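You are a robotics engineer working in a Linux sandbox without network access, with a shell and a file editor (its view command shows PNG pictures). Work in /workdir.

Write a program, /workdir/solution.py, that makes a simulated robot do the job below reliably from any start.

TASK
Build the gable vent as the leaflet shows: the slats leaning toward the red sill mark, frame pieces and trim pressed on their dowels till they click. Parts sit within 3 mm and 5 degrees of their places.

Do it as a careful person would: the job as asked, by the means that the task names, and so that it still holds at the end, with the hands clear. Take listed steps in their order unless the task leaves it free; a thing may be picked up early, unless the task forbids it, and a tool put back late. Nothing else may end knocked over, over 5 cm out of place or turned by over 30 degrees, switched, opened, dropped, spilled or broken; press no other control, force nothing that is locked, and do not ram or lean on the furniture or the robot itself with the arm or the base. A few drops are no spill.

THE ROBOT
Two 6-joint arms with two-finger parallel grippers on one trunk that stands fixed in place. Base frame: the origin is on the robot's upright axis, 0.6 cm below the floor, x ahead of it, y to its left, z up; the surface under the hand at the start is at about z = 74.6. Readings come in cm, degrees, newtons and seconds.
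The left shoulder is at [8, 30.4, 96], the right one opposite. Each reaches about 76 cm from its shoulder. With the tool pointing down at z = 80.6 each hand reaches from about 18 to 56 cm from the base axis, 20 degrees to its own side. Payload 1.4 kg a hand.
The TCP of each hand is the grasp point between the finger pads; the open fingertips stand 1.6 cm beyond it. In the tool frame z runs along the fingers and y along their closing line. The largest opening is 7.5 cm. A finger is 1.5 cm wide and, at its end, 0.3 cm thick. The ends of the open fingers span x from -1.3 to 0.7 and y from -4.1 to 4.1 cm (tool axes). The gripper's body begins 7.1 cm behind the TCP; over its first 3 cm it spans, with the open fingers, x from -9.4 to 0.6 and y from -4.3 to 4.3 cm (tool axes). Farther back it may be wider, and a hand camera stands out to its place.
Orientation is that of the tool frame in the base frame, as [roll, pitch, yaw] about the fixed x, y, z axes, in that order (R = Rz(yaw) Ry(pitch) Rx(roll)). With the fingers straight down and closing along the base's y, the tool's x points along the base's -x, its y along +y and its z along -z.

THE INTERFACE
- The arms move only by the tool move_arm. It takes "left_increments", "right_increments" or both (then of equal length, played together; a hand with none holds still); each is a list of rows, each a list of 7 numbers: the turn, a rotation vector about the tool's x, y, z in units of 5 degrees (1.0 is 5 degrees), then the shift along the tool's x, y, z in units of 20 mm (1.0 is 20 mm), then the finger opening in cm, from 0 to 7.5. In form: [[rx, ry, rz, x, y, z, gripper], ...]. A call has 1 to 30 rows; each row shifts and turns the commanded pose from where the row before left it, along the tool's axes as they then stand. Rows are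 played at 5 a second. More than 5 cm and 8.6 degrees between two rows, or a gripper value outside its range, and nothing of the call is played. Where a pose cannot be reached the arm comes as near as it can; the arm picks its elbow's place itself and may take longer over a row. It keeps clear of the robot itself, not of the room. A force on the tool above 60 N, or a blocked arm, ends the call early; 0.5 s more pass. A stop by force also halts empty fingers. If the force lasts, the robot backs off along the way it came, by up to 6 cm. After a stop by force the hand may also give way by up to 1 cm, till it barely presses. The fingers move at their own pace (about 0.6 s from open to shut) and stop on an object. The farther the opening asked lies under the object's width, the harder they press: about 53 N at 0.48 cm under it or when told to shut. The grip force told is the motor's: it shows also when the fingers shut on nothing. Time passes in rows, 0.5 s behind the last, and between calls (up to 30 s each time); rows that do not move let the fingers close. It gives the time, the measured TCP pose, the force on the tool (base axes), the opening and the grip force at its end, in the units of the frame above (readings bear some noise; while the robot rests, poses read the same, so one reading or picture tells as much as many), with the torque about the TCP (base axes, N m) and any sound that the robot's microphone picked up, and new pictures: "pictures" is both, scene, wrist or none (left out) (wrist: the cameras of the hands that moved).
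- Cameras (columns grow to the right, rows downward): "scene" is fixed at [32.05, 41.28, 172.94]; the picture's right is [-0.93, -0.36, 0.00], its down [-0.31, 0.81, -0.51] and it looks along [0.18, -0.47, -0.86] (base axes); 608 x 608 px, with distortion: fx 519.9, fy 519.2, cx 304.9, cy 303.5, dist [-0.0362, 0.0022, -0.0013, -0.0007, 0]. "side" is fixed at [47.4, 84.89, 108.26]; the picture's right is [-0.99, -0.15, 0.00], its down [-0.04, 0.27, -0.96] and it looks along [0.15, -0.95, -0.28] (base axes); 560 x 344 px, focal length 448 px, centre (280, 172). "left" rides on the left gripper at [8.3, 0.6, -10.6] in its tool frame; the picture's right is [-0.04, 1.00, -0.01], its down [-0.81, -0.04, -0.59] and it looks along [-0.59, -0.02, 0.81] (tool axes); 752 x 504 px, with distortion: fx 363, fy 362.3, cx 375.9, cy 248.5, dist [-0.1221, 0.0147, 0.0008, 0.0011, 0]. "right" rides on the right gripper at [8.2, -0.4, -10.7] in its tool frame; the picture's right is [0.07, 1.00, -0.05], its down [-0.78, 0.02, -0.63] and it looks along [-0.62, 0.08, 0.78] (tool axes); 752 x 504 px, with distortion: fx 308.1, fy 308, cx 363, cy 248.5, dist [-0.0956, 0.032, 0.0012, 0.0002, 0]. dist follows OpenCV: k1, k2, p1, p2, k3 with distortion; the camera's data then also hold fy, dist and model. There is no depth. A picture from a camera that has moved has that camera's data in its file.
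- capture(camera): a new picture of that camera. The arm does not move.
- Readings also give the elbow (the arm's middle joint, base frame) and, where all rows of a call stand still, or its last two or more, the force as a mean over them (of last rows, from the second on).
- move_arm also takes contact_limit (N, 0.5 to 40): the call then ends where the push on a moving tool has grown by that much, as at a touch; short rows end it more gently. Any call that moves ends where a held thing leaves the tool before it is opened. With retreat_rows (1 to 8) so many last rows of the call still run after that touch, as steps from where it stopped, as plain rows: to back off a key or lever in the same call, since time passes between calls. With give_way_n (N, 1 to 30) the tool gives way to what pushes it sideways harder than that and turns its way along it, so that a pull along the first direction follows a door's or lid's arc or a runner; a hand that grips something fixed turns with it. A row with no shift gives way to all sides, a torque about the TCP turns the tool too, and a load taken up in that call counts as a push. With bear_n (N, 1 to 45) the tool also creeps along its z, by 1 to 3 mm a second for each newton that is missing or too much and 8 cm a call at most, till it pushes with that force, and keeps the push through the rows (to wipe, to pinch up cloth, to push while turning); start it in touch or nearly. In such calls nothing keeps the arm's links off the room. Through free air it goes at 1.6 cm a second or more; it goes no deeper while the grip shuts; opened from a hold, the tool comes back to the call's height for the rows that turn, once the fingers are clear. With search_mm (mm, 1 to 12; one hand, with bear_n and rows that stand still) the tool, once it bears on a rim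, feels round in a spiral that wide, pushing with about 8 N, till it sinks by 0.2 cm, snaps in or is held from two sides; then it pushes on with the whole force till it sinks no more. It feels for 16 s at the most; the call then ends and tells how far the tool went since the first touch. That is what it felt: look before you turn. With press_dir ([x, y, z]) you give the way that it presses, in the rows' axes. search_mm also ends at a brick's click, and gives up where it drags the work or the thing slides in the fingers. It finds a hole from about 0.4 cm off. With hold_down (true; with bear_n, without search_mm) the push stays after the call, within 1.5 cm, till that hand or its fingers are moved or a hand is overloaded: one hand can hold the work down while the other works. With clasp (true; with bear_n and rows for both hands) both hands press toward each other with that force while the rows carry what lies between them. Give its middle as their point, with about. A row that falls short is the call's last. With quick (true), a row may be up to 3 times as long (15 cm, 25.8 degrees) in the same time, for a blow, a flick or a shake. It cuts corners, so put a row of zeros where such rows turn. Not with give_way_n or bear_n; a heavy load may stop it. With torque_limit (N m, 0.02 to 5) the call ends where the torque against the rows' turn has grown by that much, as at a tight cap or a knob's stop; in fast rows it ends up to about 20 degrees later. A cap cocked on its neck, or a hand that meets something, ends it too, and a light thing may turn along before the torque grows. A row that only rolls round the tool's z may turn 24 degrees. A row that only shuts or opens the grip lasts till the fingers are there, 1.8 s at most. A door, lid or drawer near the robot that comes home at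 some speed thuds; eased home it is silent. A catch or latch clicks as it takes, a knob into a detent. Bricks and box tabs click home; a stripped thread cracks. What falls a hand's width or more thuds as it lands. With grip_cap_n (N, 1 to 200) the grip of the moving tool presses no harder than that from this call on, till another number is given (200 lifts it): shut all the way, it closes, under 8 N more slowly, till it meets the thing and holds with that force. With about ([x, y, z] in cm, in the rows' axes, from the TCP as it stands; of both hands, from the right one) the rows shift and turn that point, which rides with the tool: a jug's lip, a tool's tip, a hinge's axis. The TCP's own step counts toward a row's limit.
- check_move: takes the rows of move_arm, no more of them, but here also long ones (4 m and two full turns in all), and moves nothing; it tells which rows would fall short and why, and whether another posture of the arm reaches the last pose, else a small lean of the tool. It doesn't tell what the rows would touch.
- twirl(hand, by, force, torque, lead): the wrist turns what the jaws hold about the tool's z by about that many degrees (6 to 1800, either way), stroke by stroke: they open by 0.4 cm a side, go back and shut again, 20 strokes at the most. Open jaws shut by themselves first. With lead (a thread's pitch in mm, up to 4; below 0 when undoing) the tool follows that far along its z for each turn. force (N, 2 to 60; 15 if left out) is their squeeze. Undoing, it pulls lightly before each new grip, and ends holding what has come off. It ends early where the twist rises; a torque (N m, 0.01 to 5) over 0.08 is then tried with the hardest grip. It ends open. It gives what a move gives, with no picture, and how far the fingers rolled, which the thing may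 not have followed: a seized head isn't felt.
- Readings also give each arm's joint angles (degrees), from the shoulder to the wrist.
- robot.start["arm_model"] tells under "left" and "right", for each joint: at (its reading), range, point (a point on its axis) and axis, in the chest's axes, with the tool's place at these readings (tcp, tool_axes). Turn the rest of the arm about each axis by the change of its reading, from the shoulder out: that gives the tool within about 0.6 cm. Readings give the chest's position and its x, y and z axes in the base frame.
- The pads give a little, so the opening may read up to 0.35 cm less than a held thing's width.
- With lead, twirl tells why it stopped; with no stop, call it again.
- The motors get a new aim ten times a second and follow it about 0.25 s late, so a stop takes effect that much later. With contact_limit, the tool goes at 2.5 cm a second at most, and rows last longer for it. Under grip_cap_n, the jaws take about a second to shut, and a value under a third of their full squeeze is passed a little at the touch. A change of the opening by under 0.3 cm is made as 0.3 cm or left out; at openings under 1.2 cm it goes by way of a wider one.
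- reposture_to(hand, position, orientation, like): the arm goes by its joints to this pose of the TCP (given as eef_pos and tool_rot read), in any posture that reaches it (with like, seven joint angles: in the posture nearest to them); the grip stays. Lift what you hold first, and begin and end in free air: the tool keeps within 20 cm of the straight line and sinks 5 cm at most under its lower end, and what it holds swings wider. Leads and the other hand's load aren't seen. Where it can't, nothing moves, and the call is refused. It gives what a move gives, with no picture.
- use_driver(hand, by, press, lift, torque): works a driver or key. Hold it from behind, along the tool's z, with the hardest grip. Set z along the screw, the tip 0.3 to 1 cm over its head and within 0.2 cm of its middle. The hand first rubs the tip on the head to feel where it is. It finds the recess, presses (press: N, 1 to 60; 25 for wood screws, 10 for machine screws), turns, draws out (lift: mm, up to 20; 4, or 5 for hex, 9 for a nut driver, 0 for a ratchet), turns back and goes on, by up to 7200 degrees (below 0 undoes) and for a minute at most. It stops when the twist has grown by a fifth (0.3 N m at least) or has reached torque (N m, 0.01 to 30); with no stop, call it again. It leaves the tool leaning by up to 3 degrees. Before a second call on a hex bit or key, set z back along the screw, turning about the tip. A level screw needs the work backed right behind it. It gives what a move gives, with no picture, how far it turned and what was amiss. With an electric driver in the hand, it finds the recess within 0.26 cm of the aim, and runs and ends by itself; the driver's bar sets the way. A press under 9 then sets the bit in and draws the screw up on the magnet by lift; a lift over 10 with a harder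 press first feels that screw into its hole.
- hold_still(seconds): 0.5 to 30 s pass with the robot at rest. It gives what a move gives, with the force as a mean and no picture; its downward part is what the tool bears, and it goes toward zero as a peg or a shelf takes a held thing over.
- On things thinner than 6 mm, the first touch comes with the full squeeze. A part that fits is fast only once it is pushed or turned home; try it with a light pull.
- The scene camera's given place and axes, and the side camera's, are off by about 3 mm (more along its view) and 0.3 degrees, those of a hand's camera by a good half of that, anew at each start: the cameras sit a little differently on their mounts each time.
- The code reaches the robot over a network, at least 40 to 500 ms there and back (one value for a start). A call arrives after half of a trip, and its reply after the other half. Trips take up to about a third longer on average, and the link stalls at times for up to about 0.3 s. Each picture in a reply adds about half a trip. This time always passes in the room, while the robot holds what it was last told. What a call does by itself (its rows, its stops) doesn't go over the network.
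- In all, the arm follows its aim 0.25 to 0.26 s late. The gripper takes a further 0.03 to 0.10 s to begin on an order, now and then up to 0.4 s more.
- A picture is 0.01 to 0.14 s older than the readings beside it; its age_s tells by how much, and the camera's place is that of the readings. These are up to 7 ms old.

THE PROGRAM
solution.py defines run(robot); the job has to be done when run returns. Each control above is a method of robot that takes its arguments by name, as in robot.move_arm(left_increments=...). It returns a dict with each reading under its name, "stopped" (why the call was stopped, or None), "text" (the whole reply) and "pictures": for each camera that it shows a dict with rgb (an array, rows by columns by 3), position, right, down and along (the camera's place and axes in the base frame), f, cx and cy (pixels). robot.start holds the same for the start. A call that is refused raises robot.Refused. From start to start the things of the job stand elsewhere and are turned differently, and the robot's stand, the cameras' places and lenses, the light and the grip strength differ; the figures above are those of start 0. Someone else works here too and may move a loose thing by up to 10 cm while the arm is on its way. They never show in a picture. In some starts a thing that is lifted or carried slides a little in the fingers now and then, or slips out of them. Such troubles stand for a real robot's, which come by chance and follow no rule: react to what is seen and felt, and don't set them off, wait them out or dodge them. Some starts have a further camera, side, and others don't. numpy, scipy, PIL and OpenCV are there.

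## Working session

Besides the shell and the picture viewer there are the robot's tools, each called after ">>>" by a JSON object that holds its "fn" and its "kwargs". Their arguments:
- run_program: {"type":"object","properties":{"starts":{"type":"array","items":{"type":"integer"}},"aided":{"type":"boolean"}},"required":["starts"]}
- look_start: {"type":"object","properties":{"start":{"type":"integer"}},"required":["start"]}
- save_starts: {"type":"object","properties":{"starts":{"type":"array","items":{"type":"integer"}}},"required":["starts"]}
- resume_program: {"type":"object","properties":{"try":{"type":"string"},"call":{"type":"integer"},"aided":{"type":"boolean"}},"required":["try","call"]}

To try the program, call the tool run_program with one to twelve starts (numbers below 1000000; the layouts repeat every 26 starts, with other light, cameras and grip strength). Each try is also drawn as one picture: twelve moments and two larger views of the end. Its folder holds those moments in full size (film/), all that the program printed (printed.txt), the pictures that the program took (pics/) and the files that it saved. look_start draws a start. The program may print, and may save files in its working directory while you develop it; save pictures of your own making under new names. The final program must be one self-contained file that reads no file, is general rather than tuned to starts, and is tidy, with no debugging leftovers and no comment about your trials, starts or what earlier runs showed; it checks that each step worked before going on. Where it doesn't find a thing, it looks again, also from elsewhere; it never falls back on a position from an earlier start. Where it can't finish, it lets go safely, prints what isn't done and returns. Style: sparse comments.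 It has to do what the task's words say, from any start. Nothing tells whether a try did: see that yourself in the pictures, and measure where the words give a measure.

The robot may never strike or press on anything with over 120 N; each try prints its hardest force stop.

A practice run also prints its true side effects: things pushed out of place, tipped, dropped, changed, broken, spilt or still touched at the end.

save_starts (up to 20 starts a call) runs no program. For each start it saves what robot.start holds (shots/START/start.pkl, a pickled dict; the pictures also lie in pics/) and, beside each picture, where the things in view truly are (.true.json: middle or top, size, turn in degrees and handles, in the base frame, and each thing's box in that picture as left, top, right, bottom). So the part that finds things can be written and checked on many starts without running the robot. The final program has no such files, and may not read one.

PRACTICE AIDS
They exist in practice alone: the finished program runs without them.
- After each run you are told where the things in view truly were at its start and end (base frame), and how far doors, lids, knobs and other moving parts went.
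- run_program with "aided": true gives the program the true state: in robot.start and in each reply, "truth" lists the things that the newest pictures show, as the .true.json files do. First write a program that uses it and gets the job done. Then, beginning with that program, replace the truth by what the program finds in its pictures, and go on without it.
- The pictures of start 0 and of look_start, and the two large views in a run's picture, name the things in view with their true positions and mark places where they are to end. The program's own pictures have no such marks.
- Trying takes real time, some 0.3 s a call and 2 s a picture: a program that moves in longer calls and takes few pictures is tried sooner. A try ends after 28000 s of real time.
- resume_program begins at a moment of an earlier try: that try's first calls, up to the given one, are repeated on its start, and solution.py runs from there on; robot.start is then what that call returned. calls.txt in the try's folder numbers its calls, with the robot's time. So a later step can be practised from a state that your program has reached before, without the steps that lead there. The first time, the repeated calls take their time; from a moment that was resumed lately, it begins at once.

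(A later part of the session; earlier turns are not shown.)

```bash
cd /workdir && cat src/c_vision.py src/d_arm.py
```

```text
# ---------------------------------------------------------------- pictures

OPPONENT = np.array([[0.3, 0.5, 0.2], [1.1, -1.1, 0], [0.45, 0.45, -0.9]], np.float32)
LINE_ERROR = 0.45  # pixels


def lookup(image, uv):
    """Bilinear samples of an image at any array of pixel positions."""
    flat = np.asarray(uv, np.float32).reshape(-1, 2)
    padded = np.zeros((len(flat) // 512 * 512 + 512, 2), np.float32)
    padded[:len(flat)] = flat
    out = cv2.remap(image, padded.reshape(-1, 512, 2), None, cv2.INTER_LINEAR, borderMode=cv2.BORDER_REPLICATE)
    return out.reshape(len(padded), -1)[:len(flat)].reshape(np.shape(uv)[:-1] + image.shape[2:]).astype(np.float32)


def likeness(material, rgb):
    """From 0 to 1: how well colours suit a material."""
    r, g, b = np.moveaxis(np.log(rgb + 12), -1, 0)
    red, yellow, glare = r - g, g - b, ramp(rgb[..., 0], 215, 250)
    if material == "any":
        return np.ones_like(red)
    if material == "green":
        return ramp(red, -0.02, -0.1)
    if material == "screen":
        return ramp(rgb[..., 1], 170, 110) * ramp(abs(red), 0.25, 0.14) * ramp(yellow, 0.25, 0.12)
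    if material == "red":
        return ramp(red, 0.3, 0.55)
    if material == "cedar":
        return ramp(red - 0.25 * yellow, 0.1, 0.2)
    if material == "white":
        shade = ramp(rgb[..., 1], 170, 120)
        return ramp(abs(red) - 0.08 * shade, 0.17, 0.11) * ramp(yellow - 0.12 * shade, 0.17, 0.08) * ramp(rgb[..., 1], 35, 70)
    return ramp(red, -0.1, -0.02) * ramp(red, 0.38, 0.27) * ramp(yellow + 0.05 * glare, 0.02, 0.09)


class View:
    """A picture with its camera; `blocked` marks the pixels that the robot covers."""

    def __init__(self, picture):
        smooth = cv2.GaussianBlur(np.asarray(picture["rgb"], np.float32), (0, 0), 0.7)
        self.rgb, self.gain, self.size = np.uint8(smooth + 0.49), 1, np.array(smooth.shape[1::-1])
        self.focal = np.array([picture["f"], picture.get("fy", picture["f"])])
        self.centre = np.array([picture["cx"], picture["cy"]])
        self.dist = np.array(picture.get("dist", np.zeros(5)), float)
        self.pose = shift(picture["position"])
        self.pose[:3, :3] = Rotation.from_matrix(np.transpose([picture[k] for k in ("right", "down", "along")])).as_matrix()
        self.widest = 1.3 * norm(self.size / 2 / self.focal)
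        self.blocked = np.zeros(self.rgb.shape[:2], np.uint8)
        colour = 100 * smooth @ OPPONENT.T
        self.light = np.uint16(cv2.GaussianBlur(colour[..., 0], (0, 0), 3) + 4000)
        self.slopes = [np.int16(cv2.Scharr(colour, cv2.CV_32F, *d, scale=1 / 32)) for d in ((1, 0), (0, 1))]
        self.grain = float(np.percentile(norm(self.slopes[0][::3, ::3]), 35))

    @property
    def eye(self):
        return self.pose[:3, 3]

    def project(self, points):
        p = (points - self.eye) @ self.pose[:3, :3]
        depth = np.maximum(p[..., 2], 1e-2)
        x, y = p[..., 0] / depth, p[..., 1] / depth
        k1, k2, p1, p2, k3 = self.dist
        near = x * x + y * y < self.widest ** 2
        r = np.where(near, x * x + y * y, self.widest ** 2)
        gain = 1 + r * (k1 + r * (k2 + r * k3))
        u = x * gain + near * (2 * p1 * x * y + p2 * (r + 2 * x * x))
        v = y * gain + near * (2 * p2 * x * y + p1 * (r + 2 * y * y))
        return np.clip(np.stack([u, v], -1) * self.focal + self.centre, -4000, 4000)

    def rays(self, uv):
        flat = seen = (uv - self.centre) / self.focal
        for _ in range(10):
            rays = np.concatenate([flat, np.ones_like(flat[..., :1])], -1) @ self.pose[:3, :3].T
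            flat = flat + seen - (self.project(self.eye + rays) - self.centre) / self.focal
        return rays

    def free(self, uv, border=3):
        inside = ((uv > border) & (uv < self.size - 1 - border)).all(-1)
        px = np.clip(np.rint(uv).astype(int), 0, self.size - 1)
        return inside & (self.blocked[px[..., 1], px[..., 0]] == 0)

    def sees(self, points, things):
        seen = self.free(self.project(points))
        for thing in things if seen.any() else ():
            back = inv(thing.pose)
            eye, index = apply(back, self.eye), np.flatnonzero(seen)
            rays = apply(back, points[index]) - eye
            near = norm(np.cross(unit(rays), eye)) < norm(thing.shape.half)
            index, rays = index[near], rays[near] + 1e-9
            for centre, half in thing.shape.boxes:
                a, b = (centre - half + 0.012 - eye) / rays, (centre + half - 0.012 - eye) / rays
                enter, leave = np.minimum(a, b).max(1), np.maximum(a, b).min(1)
                seen[index[(enter < leave) & (enter < 1) & (leave > 0)]] = False
        return seen

    def likeness(self, material, uv):
        return likeness(material, lookup(self.rgb, uv) * self.gain)


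def outline(view, thing, others, spacing):
    """Visible edge samples: place, picture normal, weight, half length in pixels, which sides show the thing, line."""
    shape, R = thing.shape, thing.pose[:3, :3]
    points = apply(thing.pose, shape.points)
    uv = view.project(points)
    run = view.project(points + shape.steps @ R.T) - uv
    share = np.minimum(norm(run) * np.maximum(shape.weights, 1) / spacing, 1) * view.free(uv) * (norm(points - view.eye) > 5)
    facing = np.einsum("nfk,nk->nf", shape.faces, unit(points - view.eye) @ R).max(1)
    share *= (facing > 0.08) | ~shape.faces[:, 1].any(1)
    index = np.flatnonzero(np.diff(np.floor(np.r_[0, np.cumsum(share)] + 0.5)))
    index = index[view.sees(points[index], [thing, *others])]
    points, uv, run = points[index], uv[index], run[index]
    normal = unit(run[:, ::-1] * (1, -1))
    inward = np.einsum("nfk,nk->nf", view.project(points[:, None] + shape.faces[index] @ R.T * 0.5) - uv[:, None], normal)
    sides = np.stack([(inward < -0.8).any(1), (inward > 0.8).any(1)], 1)
    reach = np.minimum(shape.room[index] * norm(run) / norm(shape.steps[index]) * 0.7, 4)
    found = [(points, normal, np.minimum(shape.weights[index], 1), reach, sides, shape.lines[index])]
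    for k, foot in enumerate(shape.dowels):
        rings = apply(thing.pose, foot + shape.dowel_rings)
        across = 2 * shape.dowel_rings[0, 0, 0] * view.focal[0] / norm(rings[0, 0] - view.eye)
        if across < 5 or not view.sees(rings.mean(1)[1:], [thing, *others]).all():
            continue
        flat = view.project(rings)
        up = np.radians(heading(flat[2].mean(0) - flat[0].mean(0)))
        a = up + np.radians([90, 270, 90, 270, 0, 180, 45, 135, 225, 315][:10 if across > 12 else 6])
        normal = np.c_[np.cos(a), np.sin(a)]
        best = (flat.reshape(-1, 2) @ normal.T).argmax(0)
        points = rings.reshape(-1, 3)[best]
        k4 = best[:4] % rings.shape[1]
        points[:4] = rings[0, k4] + (rings[1, k4] - rings[0, k4]) * np.array([0.3, 0.3, 0.7, 0.7])[:, None]
        keep = view.sees(points, [thing, *others])
        n = keep.sum()
        found.append((points[keep], normal[keep], np.ones(n), np.full(n, across / 10), np.zeros((n, 2), bool), [-1 - k] * n))
    return [np.concatenate(column) for column in zip(*found)]


class Edges:
    """The picture's edges near a model's outline: per sample, a few offsets along the normal with their strengths."""

    def __init__(self, views, things, others, pivot, root, spacing, widest):
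        rows = []
        for view, thing in itertools.product(views, things):
            rest = [t for t in (*things, *others) if t is not thing]
            points, normal, weight, reach, sides, lines = outline(view, thing, rest, spacing)
            if not len(points):
                continue
            uv = view.project(points)
            slope = np.einsum("nak,nk->na", view.project(points[:, None] + 0.01 * np.eye(3)) - uv[:, None], normal) * 100
            arm = points - pivot
            jacobian = np.c_[np.radians(np.cross(arm, slope)), slope, (arm * slope).sum(1)]
            span = int(np.clip(2.5 * np.percentile(norm(jacobian[:, :len(root)] @ root), 90) + 3, 4, widest))
            offset, strength = self.search(view, thing.shape.material, uv, normal, reach, sides, span)
            rows.append((jacobian, weight, offset, strength, slope, lines + 1000 * len(rows)))
        self.count = sum(len(r[0]) for r in rows)
        if self.count:
            self.jacobian, self.weight, self.offset, self.strength, self.slope, lines = map(np.concatenate, zip(*rows))
            self.firsts = np.flatnonzero(np.diff(lines, prepend=np.inf))

    @staticmethod
    def search(view, material, uv, normal, reach, sides, span, keep=7):
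        tangent = normal[:, ::-1] * (1, -1)
        steps = np.arange(-span - 1, span + 2)
        spots = uv[:, None] + steps[:, None] * normal[:, None]
        taps = spots + (np.linspace(-1, 1, 3)[:, None, None] * reach[:, None] * tangent)[:, :, None]
        gx, gy = (lookup(g, taps).mean(0) for g in view.slopes)
        across, along = (norm(gx * d[:, 0, None, None] + gy * d[:, 1, None, None]) for d in (normal, tangent))
        before, here, after = across[:, :-2], across[:, 1:-1], across[:, 2:]
        clear = np.maximum(here - 1.2 * along[:, 1:-1] - 0.6 * view.grain, 0) * ((here > before) & (here >= after))
        clear = clear / (clear + 0.012 * lookup(view.light, spots[:, 1:-1]))
        offset = steps[1:-1] + np.clip(0.5 * (after - before) / np.maximum(2 * here - before - after, 1e-6), -0.5, 0.5)
        for side, k in zip(sides.T, (-2, 2)):
            like = view.likeness(material, spots[side, 1:-1] + k * normal[side, None])
            clear[side] *= 0.25 + 0.75 * like
        best = np.argsort(-clear, 1)[:, :keep]
        return np.take_along_axis(offset, best, 1), np.take_along_axis(clear, best, 1)

    def match(self, moved, blur):
        return self.strength * np.exp(-0.5 * ((self.offset - moved[:, None]) / blur) ** 2)

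    def score(self, moved, blur):
        return self.weight @ self.match(moved, blur).max(1)

    def explore(self, J, home, count):
        """Good starting points among many random draws from the prior."""
        draws = np.random.default_rng(0).normal(size=(count, J.shape[1])) * np.linspace(0.3, 1.4, count)[:, None] + home
        blur = np.clip(np.median(norm(J)) / 3, 1.2, 4)
        steps = np.arange(-45, 46)
        table = (self.strength[:, :, None] * np.exp(-0.5 * ((self.offset[:, :, None] - steps) / blur) ** 2)).max(1)
        cells = np.clip(np.rint(draws @ J.T).astype(int) + 45, 0, 90)
        scores = table[np.arange(len(J)), cells] @ self.weight - ((draws - home) ** 2).sum(1) / 2
        return draws[np.argsort(-scores)[:8]], blur

    def equations(self, J, w, aim):
        """Normal equations, allowing that each line as a whole is seen a little off its place."""
        rows = np.c_[J, aim]
        sums = np.add.reduceat(rows.T * w, self.firsts, 1)
        both = (rows.T * w) @ rows - sums / (np.add.reduceat(w, self.firsts) + LINE_ERROR ** -2) @ sums.T
        return both[:-1, :-1], both[:-1, -1]

    def descend(self, J, home, u, blurs):
        for blur in blurs:
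            match = self.match(J @ u, blur)
            total = match.sum(1)
            aim = (match * self.offset).sum(1) / (total + 1e-9)
            w = self.weight * total / (total + 0.15) / max(blur, 0.8) ** 2
            info, pull = self.equations(J, w, aim)
            u = np.linalg.solve(info + np.eye(len(u)), pull + home)
        return self.score(J @ u, 1.0) - ((u - home) ** 2).sum() / 2, u, w, aim


def joinery(view, thing, others):
    """Evidence, for or against, that dowels stick out and holes gape where a thing has them."""
    points, normal, _, reach, _, lines = outline(view, thing, others, 9)
    steep, pins, total = unit(view.eye - thing.middle) @ thing.pose[:3, 2], lines < 0, 0.0
    if pins.any():
        inside = np.tile((True, False), (pins.sum(), 1))
        offset, strength = Edges.search(view, "pine", view.project(points[pins]), normal[pins], reach[pins], inside, 4)
        total += ((strength * np.exp(-offset ** 2 / 6)).max(1) - 0.25).sum() / 6 * ramp(abs(steep), 0.8, 0.55)
    for hole in thing.shape.holes:
        ring = apply(thing.pose, hole + np.vstack([0 * Z, 0.65 * turn("z", range(0, 360, 60))[:, :3, 0]]))
        if -steep * view.focal[0] / norm(ring[0] - view.eye) > 5 and view.sees(ring, [thing, *others]).all():
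            light = lookup(view.rgb, view.project(ring)).mean(1) + 1
            total += np.clip(1 - 2.7 * light[0] / np.median(light[1:]), -0.3, 0.7)
    return total


def agreement(met):
    """From 0 to 1, out of how much was met and how much was looked for: of a whole outline, and of its ends."""
    return min(met[0, 0] / (met[0, 1] + 2), 1.35 * (met[1, 0] + 2) / (met[1, 1] + 3))


class Fit:
    """Moves things as one body, within the prior `root`, till their outlines meet the pictures' edges.

    A seventh row of root lets their size change. info and pull are the normal equations for a further twist and
    change of size."""

    def __init__(self, views, things, others, root, pivot=None, spacing=7, draws=1500, rounds=3, fine=False):
        pivot = things[0].middle if pivot is None else pivot
        others = [t for t in others if t not in things]
        u = np.zeros(root.shape[1])
        self.motion, self.growth = np.eye(4), 0.0
        for k in range(fine, fine + rounds):
            moved = [Thing(t.kind, t.shape.scaled(1 + self.growth), self.motion @ t.pose) for t in things]
            edges = Edges(views, moved, others, apply(self.motion, pivot), root, spacing * (1 if k else 1.5),
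                          (40, 7, 4)[min(k, 2)])
            if edges.count < 8:
                self.met = np.zeros((2, 2))
                break
            J = edges.jacobian[:, :len(root)] @ root
            starts, blurs = [0 * u], [2, 1.5, 1, 0.8, 0.7] if k < 2 else [0.8, 0.7, 0.6]
            if k == 0 and draws:
                more, blur = edges.explore(J, -u, draws)
                starts, blurs = starts + list(more), np.geomspace(1.5 * blur, 1, 8)
            _, step, w, aim = max((edges.descend(J, -u, start, blurs) for start in starts), key=lambda r: r[0])
            u = u + step
            self.motion, self.growth = twist(root @ u, pivot), sum(root[6:] @ u)
            weights = edges.weight * (unit(edges.slope) @ moved[0].pose[:3, 1]) ** [[0], [2]]
            self.met = np.c_[weights @ edges.match(J @ step, 1.0).max(1), weights.sum(1)]
            self.info, self.pull = edges.equations(edges.jacobian, w, aim - J @ step)
        self.pose, self.quality, self.count = self.motion @ things[0].pose, agreement(self.met), self.met[0, 1]


# ---------------------------------------------------------------- what is believed


class Belief:
    """One Gaussian over all that is uncertain. Each owner keeps its own mean and takes corrections to it."""

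    def __init__(self, size=180):
        self.cov, self.owners, self.spare = np.zeros((size, size)), [], np.eye(size)

    def enrol(self, root, correct):
        rows, self.spare = self.spare[:len(root)], self.spare[len(root):]
        self.owners.append((rows, correct))
        self.renew(rows, root)
        return rows

    def renew(self, rows, root, keep=0.0):
        fade = 1 + (keep - 1) * rows.sum(0)
        self.cov = self.cov * np.outer(fade, fade) + rows.T @ root @ root.T @ rows

    def root(self, J):
        values, vectors = np.linalg.eigh(J @ self.cov @ J.T)
        return vectors * np.sqrt(np.maximum(values, 0))

    def surprise(self, H, z):
        return np.sqrt(z @ np.linalg.solve(H @ self.cov @ H.T + np.eye(len(z)), z))

    def learn(self, measures):
        """Each measure is a function that gives a Jacobian and a residual, both scaled to unit noise."""
        total = np.zeros(len(self.cov))
        for _ in range(2):
            H, z = map(np.concatenate, zip(*(measure() for measure in measures)))
            gain = np.linalg.solve(H @ self.cov @ H.T + np.eye(len(z)), H @ self.cov).T
            step = gain @ (z + H @ total) - total
            total += step
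            for rows, correct in self.owners:
                correct(rows @ step)
        self.cov = self.cov - gain @ H @ self.cov
        self.cov = (self.cov + self.cov.T) / 2


class Placed:
    """Something whose pose is believed. It rides on its parent, if it has one."""

    def __init__(self, belief):
        self.belief, self.parent, self.local = belief, None, None
        self.rows = belief.enrol(np.zeros((6, 6)), self.correct)

    def correct(self, step):
        if self.local is not None:
            self.local = self.local @ twist(step)

    @property
    def pose(self):
        return self.parent.pose @ self.local if self.parent else self.local

    def jacobian(self, pivot):
        own = carry(self.pose, pivot) @ self.rows
        return own + self.parent.jacobian(pivot) if self.parent else own

    def put(self, pose, degrees, cm, parent=None, axes=None):
        self.parent, self.local = parent, inv(parent.pose) @ pose if parent else pose
        self.doubt(degrees, cm, axes, keep=0)

    def forget(self):
        self.parent = self.local = None

    def doubt(self, degrees, cm, axes=None, keep=1):
        relative = np.eye(4) if axes is None else inv(self.pose) @ axes
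        self.belief.renew(self.rows, carry(relative, np.zeros(3)) @ spread(degrees, cm), keep)


class Body(Placed, Thing):
    def __init__(self, belief, kind, shapes):
        super().__init__(belief)
        self.kind, self.shapes, self.fixed, self.right_way_up = kind, shapes, False, 0.0

    @property
    def shape(self):
        return self.shapes[self.kind]


# ---------------------------------------------------------------- one arm

# A finger's sections: tool z, tool x of its back edge, thickness.
FINGER = np.array([(1.6, -0.5, 0.3), (-0.6, -2.6, 0.7), (-1.8, -3.8, 1.1), (-3.2, -5.2, 1.8), (-4.5, -7.0, 2.6),
                   (-5.3, -9.4, 2.9), (-7.1, -9.4, 2.9)])
FINGER_FRONT, TIP, WIDEST = 0.68, 1.6, 7.5
FINGERTIPS = grid((FINGER[0, 1], FINGER_FRONT), (-FINGER[0, 2], FINGER[0, 2]), [TIP])
PALM = grid((-9.4, FINGER_FRONT), (-5, 5), (-9.2, -6.4))
# Balls round the gripper's motor, the camera and its boom: tool x, y, z and radius.
HAND_BALLS = np.array([(-4.4, 0, -11, 3.6), (-4.4, 0, -14, 3.6), (-4.4, 0, -17, 4.0), (8.8, 0, -11.6, 1.5),
                       (6.5, 0, -11.6, 0.9), (4.5, 0, -11.6, 0.9), (2.5, 0, -11.6, 0.9), (0.5, 0, -11.6, 0.9)])
LIMBS = [(1, grid([0], [0], (20, 26.4))), (2, grid((2, 7, 12, 17, 21, 24.5), [0], [6])),
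         (3, np.array([(0, 0, -5), (5, 0, -7.4)]))]
LIMB_RADIUS = 4.5
# A joint trails its aim by up to FRICTION; that lag builds up by STICKING times the joint's own motion.
FRICTION = np.array([0.26, 0.74, 0.37, 0.43, 0.46, 0.32])
STICKING = np.array([1.2, 4.5, 2.6, 1.8, 2.3, 1.6])
STIFFNESS = np.array([1.3, 1.3, 1.3, 0.26, 0.2, 0.2])
WANDER = np.array([0.13, 0.09, 0.11, 0.18, 0.18, 0.18])


def read_pose(reply, side):
    T = shift(reply[side + "_eef_pos"])
    T[:3, :3] = Rotation.from_euler("xyz", reply[side + "_tool_rot"], degrees=True).as_matrix()
    return T


def hand_hulls(width):
    hulls = [PALM]
    for k, pair in itertools.product((-1, 1), zip(FINGER, FINGER[1:])):
        hulls.append(np.vstack([grid((back, FINGER_FRONT), (k * width / 2, k * (width / 2 + thick)), [z])
                                for z, back, thick in pair]))
    return hulls


def hand_skin():
    """Balls over the shut hand: x, y, z, radius, and the way along y that each goes as the hand opens."""
    balls = [(*ball, 0) for ball in HAND_BALLS]
    balls += [(x, y, -7.4, 1.3, 0) for x, y in grid(np.linspace(-8.8, 0, 5), np.linspace(-4.2, 4.2, 5))]
    for row, z in enumerate(np.arange(TIP, -5.5, -0.5)):
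        back, thick = (np.interp(-z, -FINGER[:, 0], FINGER[:, k]) for k in (1, 2))
        spots = [(back, y) for y in np.linspace(0, thick, int(thick / 0.65) + 2)]
        if row % 2 == 0:
            spots += list(grid(np.linspace(back, FINGER_FRONT, 3 if z > 0 else 5)[1:], (0, thick)))
        balls += [(x, k * y, z, 0, k) for x, y in spots for k in (-1, 1)]
    return np.array(balls)


HAND_SKIN = hand_skin()
PAD = np.array([(x, 0, z) for z in np.arange(TIP, -2, -0.8) for x in np.arange(FINGER_FRONT, z - 2.2, -0.6)])


def hand_points(tool, width):
    return apply(tool, HAND_SKIN[:, :3] + np.multiply.outer(width, HAND_SKIN[:, 4:] * Y) / 2)


class Arm:
    """Readings and aim of one arm, and how its true pose differs from the one that is read."""

    def __init__(self, belief, side, start):
        self.belief, self.side, self.held, self.touching = belief, side, None, False
        self.q = self.aim = self.goal = self.visited = inverse(side, read_pose(start, side))
        self.width, self.opening, self.clasp = start[side + "_width"], WIDEST, 0.0
        self.droop, self.lag = np.zeros((2, 6))
        self.home = forward(side, self.q)[:3, 3]
        # Rows: joint offsets, twist of the base, sag per N m, backlash, what varies from posture to posture.
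        self.errors = np.zeros((5, 6))
        self.errors[2:4] = (0, 0.05, 0.06, 0.21, 0.31, 0), (0, -0.08, -0.26, 0.11, 0.16, 0)
        root = np.diag(np.ravel([(0.3, 0.3, 0.3, 1.9, 1.6, 2.6), (0.65, 0.65, 0.45, 0.28, 0.28, 0.28),
                                 (0, 0.02, 0.03, 0.1, 0.1, 0.1), (0, 0.15, 0.13, 0.13, 0.1, 0.1), WANDER]))
        root[9:12, :6] = -screws(side, self.q, self.home)[3:] @ root[:6, :6]
        self.rows = belief.enrol(root, self.correct)
        self.correct(np.zeros(30))
        self.lens, self.camera = View(start["pictures"][side]), Placed(belief)
        self.camera.put(self.pose @ inv(read_pose(start, side)) @ self.lens.pose, 0.12, 0.15, self)
        block(self.lens, [apply(read_pose(start, side), hull) for hull in hand_hulls(WIDEST)], 8)
        self.rest = np.array([20.0 * SIDE[side], -35, 20, -45, 0, 0])

    def correct(self, step):
        self.errors += step.reshape(5, 6)
        self.base = twist(self.errors[1], self.home)
        self.pose = self.tool(self.visited)

    def visit(self, q):
        """Pictures are from now on taken as made in this posture."""
        keep = np.exp(-norm(q - self.visited) / 25 - 0.005)
        self.belief.renew(self.rows[24:], np.diag(WANDER) * np.sqrt(1 - keep ** 2), keep)
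        self.visited = q
        self.correct(np.r_[np.zeros(24), (keep - 1) * self.errors[4]])

    def unsettle(self, touching):
        """A touch, and the end of one, bends the links a little."""
        if touching or self.touching:
            self.belief.renew(self.rows[24:], np.diag(WANDER) * (1 + touching), 0.3)
            self.correct(np.r_[np.zeros(24), -0.7 * self.errors[4]])
        self.touching = touching

    def offsets(self, q):
        load = own_load(self.side, q)
        return self.errors[0] + self.errors[2] * load + self.errors[3] * np.tanh(load / 0.1) + self.errors[4]

    def tool(self, q):
        return self.base @ forward(self.side, q + self.offsets(q))

    def solve(self, tool):
        q = true = inverse(self.side, inv(self.base) @ tool)
        for _ in range(3):
            q = true - self.offsets(q)
        return q

    def solve_roughly(self, tool):
        return inverse(self.side, inv(self.base) @ tool) - self.errors[0]

    def jacobian(self, pivot):
        load = own_load(self.side, self.visited)
        joints = screws(self.side, self.visited + self.errors[0], apply(inv(self.base), pivot))
        parts = [joints, carry(shift(self.home), pivot), joints * load, joints * np.tanh(load / 0.1), joints]
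        return np.hstack(parts) @ self.rows

    def limbs(self, q):
        """Centres of the balls round the upper arm, the forearm and the wrist."""
        joints = links(self.side, q + self.errors[0])
        return np.concatenate([apply(self.base @ joints[k], centres) for k, centres in LIMBS], -2)

    def hulls(self):
        ball = unit(np.vstack([CORNERS, np.eye(3), -np.eye(3)])) * 1.12
        return ([apply(self.pose, hull) for hull in hand_hulls(self.width)]
                + [apply(self.pose, b[:3] + b[3] * ball) for b in HAND_BALLS]
                + [centre + LIMB_RADIUS * ball for centre in self.limbs(self.q)])

    def give(self, q, force, point):
        """How far beyond q the joints are to be aimed for the hand to exert a force at a point."""
        return np.degrees(force @ screws(self.side, q, point)[..., 3:, :]) / 100 / STIFFNESS

    def weight(self, q):
        if not self.held:
            return 0
        newtons = 0.0045 * 8 * self.held.shape.boxes[:, 1].prod(1).sum()
        return self.give(q, newtons * Z, (forward(self.side, q) @ self.held.local)[..., :3, 3])

    def lead(self, path, start):
        """The aims that take the joints along a path in spite of friction and load."""
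        lags, self.goal = [], path[-1]
        for step in np.diff([start, *path], axis=0):
            self.lag = np.clip(self.lag + STICKING * step, -FRICTION, FRICTION)
            lags.append(self.lag)
        return path + self.droop + self.weight(path) + lags


def block(view, hulls, margin):
    for hull in hulls:
        if ((hull - view.eye) @ view.pose[:3, 2]).min() > 1:
            shape = cv2.convexHull(view.project(hull).astype(np.int32))
            cv2.fillConvexPoly(view.blocked, shape, 1)
            cv2.polylines(view.blocked, [shape], True, 1, 2 * margin)
```

```bash
cd /workdir && cat src/f_finding.py dev.py hook.py inj.py build.py
```

```text
# ---------------------------------------------------------------- finding what has no place yet

WORK_AREA = np.array([(15, -75), (81, 75)])
BEARINGS = 24
FLAT = ("frame", "board")
HALF_TURNS = np.array([np.eye(4), *(turn(axis, 180) for axis in "zxy")])


class Clues:
    """A picture's straight edges, and coarse maps of where an edge has a material on one side."""

    def __init__(self, view):
        self.view, self.material, self.layers, self.unexplained = view, None, None, np.ones_like(view.blocked)
        colour = view.rgb * view.gain @ OPPONENT.T
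        colour = np.dstack([np.sqrt(colour[..., 0]) * 16, 128 + colour[..., 1:] * 4e4 / view.light[..., None]])
        finder = cv2.createLineSegmentDetector(cv2.LSD_REFINE_STD, 0.6)
        found = [finder.detect(layer)[0] for layer in cv2.split(np.clip(colour, 0, 255).astype(np.uint8))]
        ends = np.vstack([np.zeros((0, 2, 2)), *(f.reshape(-1, 2, 2) for f in found if f is not None)])
        self.ends = ends[(norm(ends[:, 1] - ends[:, 0]) > 22) & view.free(ends.mean(1))]
        a = np.radians(np.arange(BEARINGS) * 360 / BEARINGS)
        self.ways, self.edges = np.c_[np.cos(a), np.sin(a)].astype(np.float32), []
        gx, gy = (cv2.resize(np.float32(g), None, fx=0.5, fy=0.5, interpolation=cv2.INTER_AREA) for g in view.slopes)
        xx, xy, yy = ((u * v).sum(-1) for u, v in ((gx, gx), (gx, gy), (gy, gy)))
        for c, s in self.ways[:BEARINGS // 2]:
            across = abs(c * c * xx + 2 * c * s * xy + s * s * yy)
            clear = np.maximum(np.sqrt(across) - 2.5 * np.sqrt(abs(xx + yy - across)) - 1.2 * view.grain, 0)
            self.edges.append(np.uint8(255 * clear / (clear + 0.01 * view.light[::2, ::2])))

    def map(self, material):
        if material != self.material:
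            like, layers = np.float32(likeness(material, np.float32(self.view.rgb * self.view.gain))), []
            for way, edges in zip(self.ways, 2 * self.edges):
                inner, outer = (cv2.warpAffine(like, np.c_[2 * np.eye(2), 0.5 + step * way], edges.shape[::-1],
                                               flags=cv2.WARP_INVERSE_MAP | cv2.INTER_LINEAR) for step in (2.5, -4))
                # Lines that are printed on the leaflet have white on both sides.
                layer = cv2.dilate(np.uint8(edges * inner * (1 - 0.7 * outer * (material == "white"))), np.ones((3, 3)))
                layers.append(cv2.blur(layer, (3, 3)))
            self.material, self.layers = material, np.array(layers)
        return self.layers

    def explain(self, things):
        self.unexplained[:] = 1
        for thing in things:
            for uv in self.view.project(outline(self.view, thing, [t for t in things if t is not thing], 2)[0]):
                cv2.circle(self.unexplained, np.rint(uv).astype(int).tolist(), 3, 0, -1)

    def support(self, material, uv, inward):
        u, v = np.moveaxis(np.clip(uv, 0, self.view.size - 1).astype(int), -1, 0)
        bearing = np.rint(heading(inward) * BEARINGS / 360).astype(int) % BEARINGS
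        return self.map(material)[bearing, v // 2, u // 2] * self.unexplained[v, u] / 255

    def rays(self, material):
        """Rays to both ends of the edges that no known thing explains; seen from above, the material is on their right."""
        view, ends = self.view, np.vstack([self.ends, self.ends[:, ::-1]])
        run = ends[:, 1] - ends[:, 0]
        spots = ends[:, :1] + np.linspace(0.1, 0.9, 9)[:, None] * run[:, None]
        like = view.likeness(material, spots + 2.5 * unit(run[:, None, ::-1] * (-1, 1))).mean(1)
        return view.rays(ends[(like > 0.5) & (lookup(self.unexplained, spots).mean(1) > 0.4)])


def at_height(view, rays, height):
    return view.eye + rays * ((height - view.eye[2]) / np.minimum(rays[..., 2], -0.05))[..., None]


def along_edges(ends, length, step):
    """Poses with y along each edge, at every place where a longer edge of this length could have its middle."""
    run, middle = ends[:, 1] - ends[:, 0], ends.mean(1)
    inside = ((middle[:, :2] > WORK_AREA[0]) & (middle[:, :2] < WORK_AREA[1])).all(1)
    shifts = np.arange(-30, 31) * step
    i, k = np.nonzero((inside & (norm(run) > length / 4))[:, None] & (abs(shifts) < (length - norm(run)[:, None]) / 2 + step))
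    poses, y = shift(middle[i] + unit(run[i]) * shifts[k, None]), unit(run[i])
    x = unit(np.cross(y, Z))
    poses[:, :3, :3] = np.stack([x, y, np.cross(x, y)], -1)
    return poses


class Finder:
    def __init__(self, world, views):
        self.world, self.views, self.clues = world, views, [Clues(view) for view in views]

    def level_guesses(self, material, half, heights, attitudes):
        poses = []
        for clues in self.clues:
            rays = clues.rays(material)
            for attitude, height in itertools.product(attitudes, heights):
                w, l, h = abs(attitude[:3, :3] @ half)
                edges = along_edges(at_height(clues.view, rays, self.world.table + height + 2 * h), 2 * l, 0.6)
                poses.append(edges @ shift((w, 0, -h)) @ attitude)
        return np.concatenate(poses)

    def slanted_guesses(self, material, half):
        heights = self.world.table + grid(*[np.arange(0, 12, 0.4)] * 2)
        lines, merits = [], []

        def merit_of(ends):
            run, merit, seen = ends[:, :, 1] - ends[:, :, 0], 0, 0.5
            for other in (c for c in self.clues if c is not clues):
                uv = other.view.project(ends[:, :, :1] + np.linspace(0.1, 0.9, 5)[:, None] * run[:, :, None])
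                side, free = (uv[:, :, -1:] - uv[:, :, :1])[..., ::-1] * (-1, 1), other.view.free(uv)
                merit = merit + np.maximum(*((other.support(material, uv, k * side) * free).mean(-1) for k in (-1, 1)))
                seen = seen + free.mean(-1)
            return merit / seen * np.sqrt(norm(run)) * (norm(run) < 2 * half[1] + 0.5) * (abs(unit(run)[..., 2]) < 0.75)

        for clues in self.clues:
            ends = at_height(clues.view, clues.rays(material)[:, None], heights)
            merit = in_batches(merit_of, ends, 20)
            best = np.argsort(-merit, 1)[:, :3]
            lines += list(np.take_along_axis(ends, best[..., None, None], 1).reshape(-1, 2, 3))
            merits += list(np.take_along_axis(merit, best, 1).ravel())
        edges = along_edges(np.reshape(lines, (-1, 2, 3))[np.argsort(merits)[-150:]], 2 * half[1], 0.8)
        rolls = turn("y", np.arange(0, 360, 15))[:, None] @ shift(half * [(1, 0, -1), (-1, 0, -1)])
        poses = (edges[:, None] @ rolls.reshape(-1, 4, 4)).reshape(-1, 4, 4)
        return poses[poses[:, 2, 3] - abs(poses[:, 2, :3]) @ half > self.world.table - 0.5][-80000:]

    def rank(self, material, half, poses, things):
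        """Orders poses of a box by how well the pictures bear it out."""
        def colour_match(some):
            core, like, seen = apply(some, grid((-0.6, 0.6), (-0.85, -0.3, 0.3, 0.85), [0]) * half), 0, 0.3
            for view in self.views:
                uv = view.project(core)
                like, seen = like + (view.likeness(material, uv) * view.free(uv)).mean(1), seen + view.free(uv).mean(1)
            for thing in things:
                like = like * (box_distance(apply(inv(thing.pose), core), thing.shape.boxes[:1]).min(1) > -0.1)
            return like / seen

        def edge_match(some):
            met, total = 0, 60
            for clues, k, (s, t) in itertools.product(self.clues, range(3), grid((-1, 1), (-1, 1))):
                view, (along, u, v) = clues.view, np.roll(np.eye(3), -k, 0) * [[1], [s], [t]]
                count = int(half[k] / 1.2) + 1
                spots = (u + v + (np.arange(count)[:, None] * 2 + 1 - count) / count * along) * half
                uv = view.project(apply(some, np.vstack([spots, (u + v - along) * half, (u + v + along) * half, 0 * Z])))
                run = uv[:, -2] - uv[:, -3]
                inward = run[:, ::-1] * (-1, 1)
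                inward *= np.sign((inward * (uv[:, -1] - uv[:, 0])).sum(1, keepdims=True))
                eye = apply(inv(some), view.eye[None])[:, 0] - spots[0]
                weight = (np.maximum(eye @ u, eye @ v) > 0) * np.minimum(norm(run), 300) ** 0.7 / count
                weight = view.free(uv[:, :-3]) * weight[:, None]
                met = met + (weight * clues.support(material, uv[:, :-3], inward[:, None])).sum(1)
                total = total + weight.sum(1)
            return met / total

        like = in_batches(colour_match, poses, 5000)
        index = np.argsort(-like)[:min((like > 0.2).sum(), 40000)]
        return poses[index[np.argsort(-in_batches(edge_match, poses[index], 5000) * np.sqrt(like[index]))]]

    def guesses(self, kind, slanted):
        """Distinct likely poses, the best first."""
        world, shape = self.world, self.world.shapes[kind]
        material, half, top, things = shape.material, shape.half, 0, [b.at(b.pose) for b in world.known()]
        for clues in self.clues:
            clues.explain(things)
        if kind == "frame":
            material, half, top = "screen", np.array([*WINDOW, 0.01]) * world.size, shape.half[2]
        if kind in FLAT:
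            poses = self.level_guesses(material, half, [2 * top], turn("z", (0, 90)))
        elif slanted:
            poses = self.slanted_guesses(material, half)
        else:
            poses = self.level_guesses(material, half, (0, 2 * BOARD[2] * world.size), turn("y", (0, 90)))
        poses = self.rank(material, half, poses, things) @ shift(-top * Z)
        for distance in [0.9] * 3 + [6] * 7:
            if len(poses):
                yield poses[0]
                off = abs(apply(inv(poses[0]) @ poses, CORNERS * half)) - half
                poses = poses[abs(off).max((1, 2)) > distance]

    def judge(self, thing, looseness, **options):
        """Fits a guess; gives the evidence for it, its grade from 0 to 1, and the thing."""
        world, others = self.world, [b.at(b.pose) for b in self.world.known()]
        size_error = 0.6 * norm(world.belief.root(world.rows[:1])[0])
        errors = (0.05, 0.05, 1.5, 0.4, 0.4, 0.03, size_error) if thing.kind in FLAT else (2, 2, 1.5, 0.3, 0.3, 0.25)
        fit = Fit(self.views, [thing], others, looseness * np.diag(errors), **options)
        thing, grade = Thing(thing.kind, thing.shape.scaled(1 + fit.growth), fit.pose), fit.quality
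        for material, points, enough in thing.shape.patches:
            points = apply(thing.pose, points * thing.shape.half)
            like = np.concatenate([v.likeness(material, v.project(points))[v.sees(points, others)] for v in self.views])
            grade *= min((like.sum() + enough) / (len(like) + 1.5) / enough, 1)
        inner = apply(thing.pose, np.vstack([thing.shape.hull, thing.shape.hull * (0.3, 1, 0.3)]))
        overlap = -world.clearance(inner[None], 0, others)[0, 1:].min(initial=inner[:, 2].min() - world.table)
        grade *= ramp(overlap, 0.75, 0.25)
        return (grade - 0.3) * fit.count, grade, thing

    def best_way_round(self, kinds, thing):
        options, upright = [], 0.3 if self.world.edge is None else 0.08  # parts are laid out upright, but fall any way
        for kind in kinds:
            shape = thing.shape if kind == thing.kind else self.world.shapes[kind]
            for pose in thing.pose @ (HALF_TURNS[:2] if kind in FLAT else HALF_TURNS[::len(shape.flips)]):
                evidence, grade, turned = self.judge(Thing(kind, shape, pose), 0.6, draws=400, spacing=4)
                options.append((evidence + upright * abs(evidence) * pose[2, 2], grade, turned))
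        return max(options, key=lambda o: o[0])[1:]

    def find(self, kinds, least, slanted=False):
        """Gives places to the missing bodies of these kinds, which share one outline; tells whether it found any."""
        world, found = self.world, False
        while missing := [b for b in world.bodies if b.kind in kinds and b.local is None]:
            poses = [p for odd in {False, slanted} for p in self.guesses(kinds[0], odd)]
            options = [self.judge(missing[0].at(pose), 1, draws=600, spacing=9) for pose in poses]
            options = sorted(options, key=lambda o: -o[1] * np.sqrt(max(o[0], 1)))[:2]
            options = [self.best_way_round({b.kind for b in missing}, thing) for _, _, thing in options]
            grade, thing = max(options, key=lambda o: o[0], default=(0, None))
            if grade < least:
                break
            body, found = next(b for b in missing if b.kind == thing.kind), True
            world.correct((world.size * (thing.shape.half[1] / body.shape.half[1] - 1), 0))
            body.put(max(thing.pose @ body.shape.flips, key=lambda T: T[2, 2]), 1, 0.7 if len(self.views) == 1 else 0.15)
            body.grade = grade
            body.right_way_up = max(body.pose[2, 2], 0)
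            if body.kind in FLAT:
                world.lay_flat(body)
        return found

    def table_edge(self):
        """The table's near edge: its inward normal and its distance from the robot."""
        angle, distance = grid(np.radians(np.arange(-25, 25, 0.3)), np.arange(12, 42, 0.3)).T
        lines = np.c_[np.cos(angle), np.sin(angle), distance]
        inland = np.min([lines @ (*b.middle[:2], -1) for b in self.world.known(*self.world.parts)], 0)
        lines = lines[inland >= min(10, inland.max())]
        normals = lines[:, None] * (1, 1, 0)
        points = normals * lines[:, None, 2:] + np.cross(Z, normals) * np.arange(-60, 61, 4)[:, None] + self.world.table * Z
        met, total = 0, 15
        for clues in self.clues:
            uv = clues.view.project(points)
            free = clues.view.free(uv)
            met = met + (clues.support("any", uv, np.gradient(uv, axis=1)[..., ::-1] * (-1, 1)) * free).sum(1)
            total = total + free.sum(1)
        return lines[np.argmax(met / total)]


import pickle,time,os
np.set_printoptions(precision=2,suppress=True,linewidth=200)
REC=open('rec.pkl','wb');LOG=open('log.txt','w');DEPTH_=[0];CALLS=[0];T0=time.time()
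import builtins
def log(*a): builtins.print(f'{CALLS[0]:3d}'+' '*DEPTH_[0],*a,file=LOG,flush=True)
def brief(a):
    if isinstance(a,Arm): return a.side[0].upper()
    if isinstance(a,Body): return f'{a.kind}@{np.round(a.middle).astype(int) if a.local is not None else None}'
    if isinstance(a,Seat): return '>'+a.name
    if isinstance(a,Grasp): return f'G({a.arm.side[0]} c{a.cost:.1f} {a.x.round(1)})'
    if isinstance(a,(float,np.floating)): return f'{a:.2f}'
    if isinstance(a,(bool,np.bool_,str)): return str(a)
    if isinstance(a,tuple): return ' '.join(map(brief,a))
    return ''
def trace(cls,*names):
    for n in names:
        if not hasattr(cls,n): continue
        def w(self,*a,_f=getattr(cls,n),_n=n,**k):
            if cls is not Planner: log(_n,brief(a))
            DEPTH_[0]+=1;t=time.process_time()
            try: r=_f(self,*a,**k)
            except Mishap as e:
                if not hasattr(e,'told'): log('MISHAP',e);e.told=1
                raise
            finally: DEPTH_[0]-=1
            if cls is Planner: log(_n,brief(a),'->',brief(r),f'{time.process_time()-t:.1f}s')
            return r
        setattr(cls,n,w)
_gi=Grasp.__init__
def gi(self,arm,handle,x,cost): _gi(self,arm,handle,x,cost);self.x=x
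Grasp.__init__=gi
def overlay(v,things):
    im=v.rgb[...,::-1].copy();cv2.drawContours(im,cv2.findContours(v.blocked,1,1)[0],-1,(120,0,0),1)
    for t in things:
        col={'left jamb':(255,0,0),'right jamb':(0,0,255),'rail':(255,0,255),'slat':(0,255,0),'frame':(255,255,0),'board':(0,255,255)}.get(t.kind,(255,100,0))
        for p in v.project(outline(v,t,[o for o in things if o is not t],6)[0]): cv2.circle(im,tuple(np.rint(p*16).astype(int).tolist()),9,col,-1,cv2.LINE_AA,4)
    return im
_st=World.study;os.makedirs('ov',exist_ok=True)
def st(self,views,focus=None):
    l0=focus and focus.local;_st(self,views,focus)
    for v in views:
        n=v.arm.side[0] if v.arm else 's'
        log('see',n,' '.join(f'{b.kind[:2].upper() if b is focus else b.kind[:2]}{q*100:.0f}/{c:.0f}' for b,(q,c) in ((b,(agreement(m),m[0,1])) for b,m in v.met.items()) if c>100 or q<.45 and c>30 or b is focus or b.kind=='frame'),between(np.eye(4),inv(l0)@focus.local) if focus and v is views[-1] else '')
        cv2.imwrite(f'ov/{CALLS[0]:03d}{n}.jpg',overlay(v,[b.at(b.pose) for b in self.known()]))
World.study=st
class Spy:
    def __init__(s,robot): s.r=robot;s.start=robot.start;s.Refused=robot.Refused;s.truth=robot.start.get('truth');s.keys=set(robot.start)|{'left_mean force','right_mean force'}
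    def __getattr__(s,n):
        if n[0]=='_': raise AttributeError(n)
        def f(**k):
            r=getattr(s.r,n)(**k);CALLS[0]+=1
            pickle.dump((CALLS[0],n,k,{a:b for a,b in r.items() if a!='pictures'}),REC);REC.flush()
            if n=='capture': s.truth=r.get('truth')
            for key in r:
                if key not in s.keys and key!='taken' and 'allow a turn' not in key or key=='stopped' and r[key]: log('!!',key,':',str(r[key])[:200])
            return r
        return f
trace(Planner,'frame_grasp')
trace(Job,*[n for n in vars(Job) if n[0]!='_' and n not in('withdraw','slide','let_go','check','occupant','persist','build','secure','insert','oversee')])
trace(Surveyor,'survey','take_stock')
def report(w):
    import sys;sys.path.insert(0,'/workdir');import dv,tr
    T,sz=dv.from_truth(tr.truth(int(os.getcwd().split('start')[-1])%26));o='';ft=[x for x in T if x.kind=='frame'][0];off=w.frame.middle-ft.middle
    for b in w.bodies:
        if b.local is None: o+=f' [{b.kind} NONE]';continue
        x=min((x for x in T if x.kind==b.kind),key=lambda x:norm(x.middle-b.middle),default=b)
        d=norm(x.middle+off-b.middle);a=min(apart(b.pose@f,x.pose)[1] for f in b.shape.flips)
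        o+=f' {b.kind[:2]}{b.grade*100:.0f}'+(f'({d:.1f},{a:.0f}/{getattr(x,"tilt",0):.0f})' if d>.7 or abs(a-getattr(x,"tilt",0))>4 else '')
    return f'sz{w.size-sz:+.3f} off{off} edge{w.edge}'+o
def true_of(job,kind,near):
    N={'screened back frame':'frame','cedar slat':'slat','frame rail':'rail'}
    T=[t for t in job.robot.truth or [] if N.get(t['name'],t['name'])==kind]
    t=min(T,key=lambda t:norm(np.array(t['centre'])-near),default=None)
    return t and (t['centre'],t['yaw'],t['tilt'])
def checkpoint(job,name):
    r,job.robot=job.robot,None;pickle.dump(job,open(f'ck_{CALLS[0]}.pkl','wb'));job.robot=r;log('CHECKPOINT',name)
class _P(pickle.Pickler):
    def persistent_id(s,o):
        if isinstance(o,type) and globals().get(o.__name__) is o and o.__module__==Job.__module__: return o.__name__
class _U(pickle.Unpickler):
    def persistent_load(s,n): return globals()[n]
def checkpoint(job,name,*extra):
    r,job.robot=job.robot,None;_P(open(f'ck_{CALLS[0]}.pkl','wb')).dump((job,*extra));job.robot=r;log('CHECKPOINT',name)
def restore(robot,f):
    job,*extra=_U(open(f,'rb')).load();job.robot=Spy(robot);return (job,*extra)
_se=Rig.settle
def se(self,*a,**k):
    c=CALLS[0];e=_se(self,*a,**k);log(f'settle {e:.2f}/{a[2]} in {CALLS[0]-c}');return e
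Rig.settle=se
_he=Fitting.heights
def he(self):
    import sys;log('offs' if sys._getframe(1).f_code.co_name=='insert' else 'felt',*self.offsets());return _he(self)
Fitting.heights=he
def guarded(f):
    def g(robot):
        try: f(robot)
        except Exception:
            import traceback;log('CRASH',traceback.format_exc()[-700:])
    return g
_fi=Job.persist
def fi(self,*a):
    if self.world.edge is not None: checkpoint(self,a[0].name)
    _fi(self,*a)
    if a: log('truth',true_of(self,a[0].kind,a[0].part.middle),true_of(self,'frame',0))
Job.persist=fi
_bf=Job.bring_frame
def bf(self):
    if not hasattr(self,'rep'): self.rep=1;log(report(self.world));checkpoint(self,'surveyed')
    _bf(self);f=self.world.frame;log('FRAME',f'{f.middle[0]:.0f},{f.middle[1]:.0f},{heading(f.pose[:2,0]):.0f}')
Job.bring_frame=bf
_sg=Planner.seating
def sg(self,*a):
    import sys;r=_sg(self,*a)
    if sys._getframe(1).f_code.co_name=='get_ready' or r[0]>NO: log(f'seating {r[0]:.1f} rel {r[2]}')
    return r
Planner.seating=sg
_tr=World.trace
def tr_(self,v,b,*a):
    l=b.local;r=_tr(self,v,b,*a);log('TRACE',r,between(np.eye(4),inv(l)@b.local));return r
World.trace=tr_
_fd=Finder.find
def fd(self,*a):
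    k=self.world.known();r=_fd(self,*a)
    if self.world.edge is not None:
        for b in self.world.known(*k): log('found',brief(b),f'{b.grade:.2f}',b.pose[2,:3])
    return r
Finder.find=fd
def print(*a):
    if not isinstance(a[0],Mishap): log('PRINT',*a)
_run=run
@guarded
def run(robot):
    _run(Spy(robot));import resource;log(f'END {time.time()-T0:.0f}s {time.process_time():.0f}cpu MB',resource.getrusage(0).ru_maxrss//1024)
import zlib,io
os.makedirs('st',exist_ok=True);_IN=[0]
def dumper(cls,n):
    f=getattr(cls,n)
    def w(self,*a,**k):
        if not _IN[0]:
            for arm in self.arms.values(): arm.lens.rgb=arm.lens.light=arm.lens.slopes=None
            r,p,self.robot,self.reply=self.robot,self.reply,None,None;b=io.BytesIO();_P(b).dump((self,n,a));self.robot,self.reply=r,p
            open(f'st/{CALLS[0]:04d}.z','wb').write(zlib.compress(b.getvalue(),1))
        _IN[0]+=1
        try: return f(self,*a,**k)
        finally: _IN[0]-=1
    setattr(cls,n,w)
dumper(Job,'check');dumper(Surveyor,'confirm')
_INJ=set(['left jamb','head rail','sill rail','slat 4','head trim']) if int(os.getcwd().split('start')[-1]) in (26,33,41) else set()
_sl=Job.slide
def sl(self,arm,fitting,*a):
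    _sl(self,arm,fitting,*a)
    if fitting.seat.name in _INJ: _INJ.remove(fitting.seat.name);raise Mishap('INJECTED',self.world.frame.middle)
Job.slide=sl
import glob,sys
src=''.join(open(f).read() for f in sorted(glob.glob('/workdir/src/*.py')))
open('/workdir/lib.py','w').write(src)
if len(sys.argv)>1:
    open('/workdir/solution.py','w').write(src.rstrip()+'\n' if sys.argv[1]=='final' else src+''.join(open(f).read() for f in sys.argv[1:]))
```

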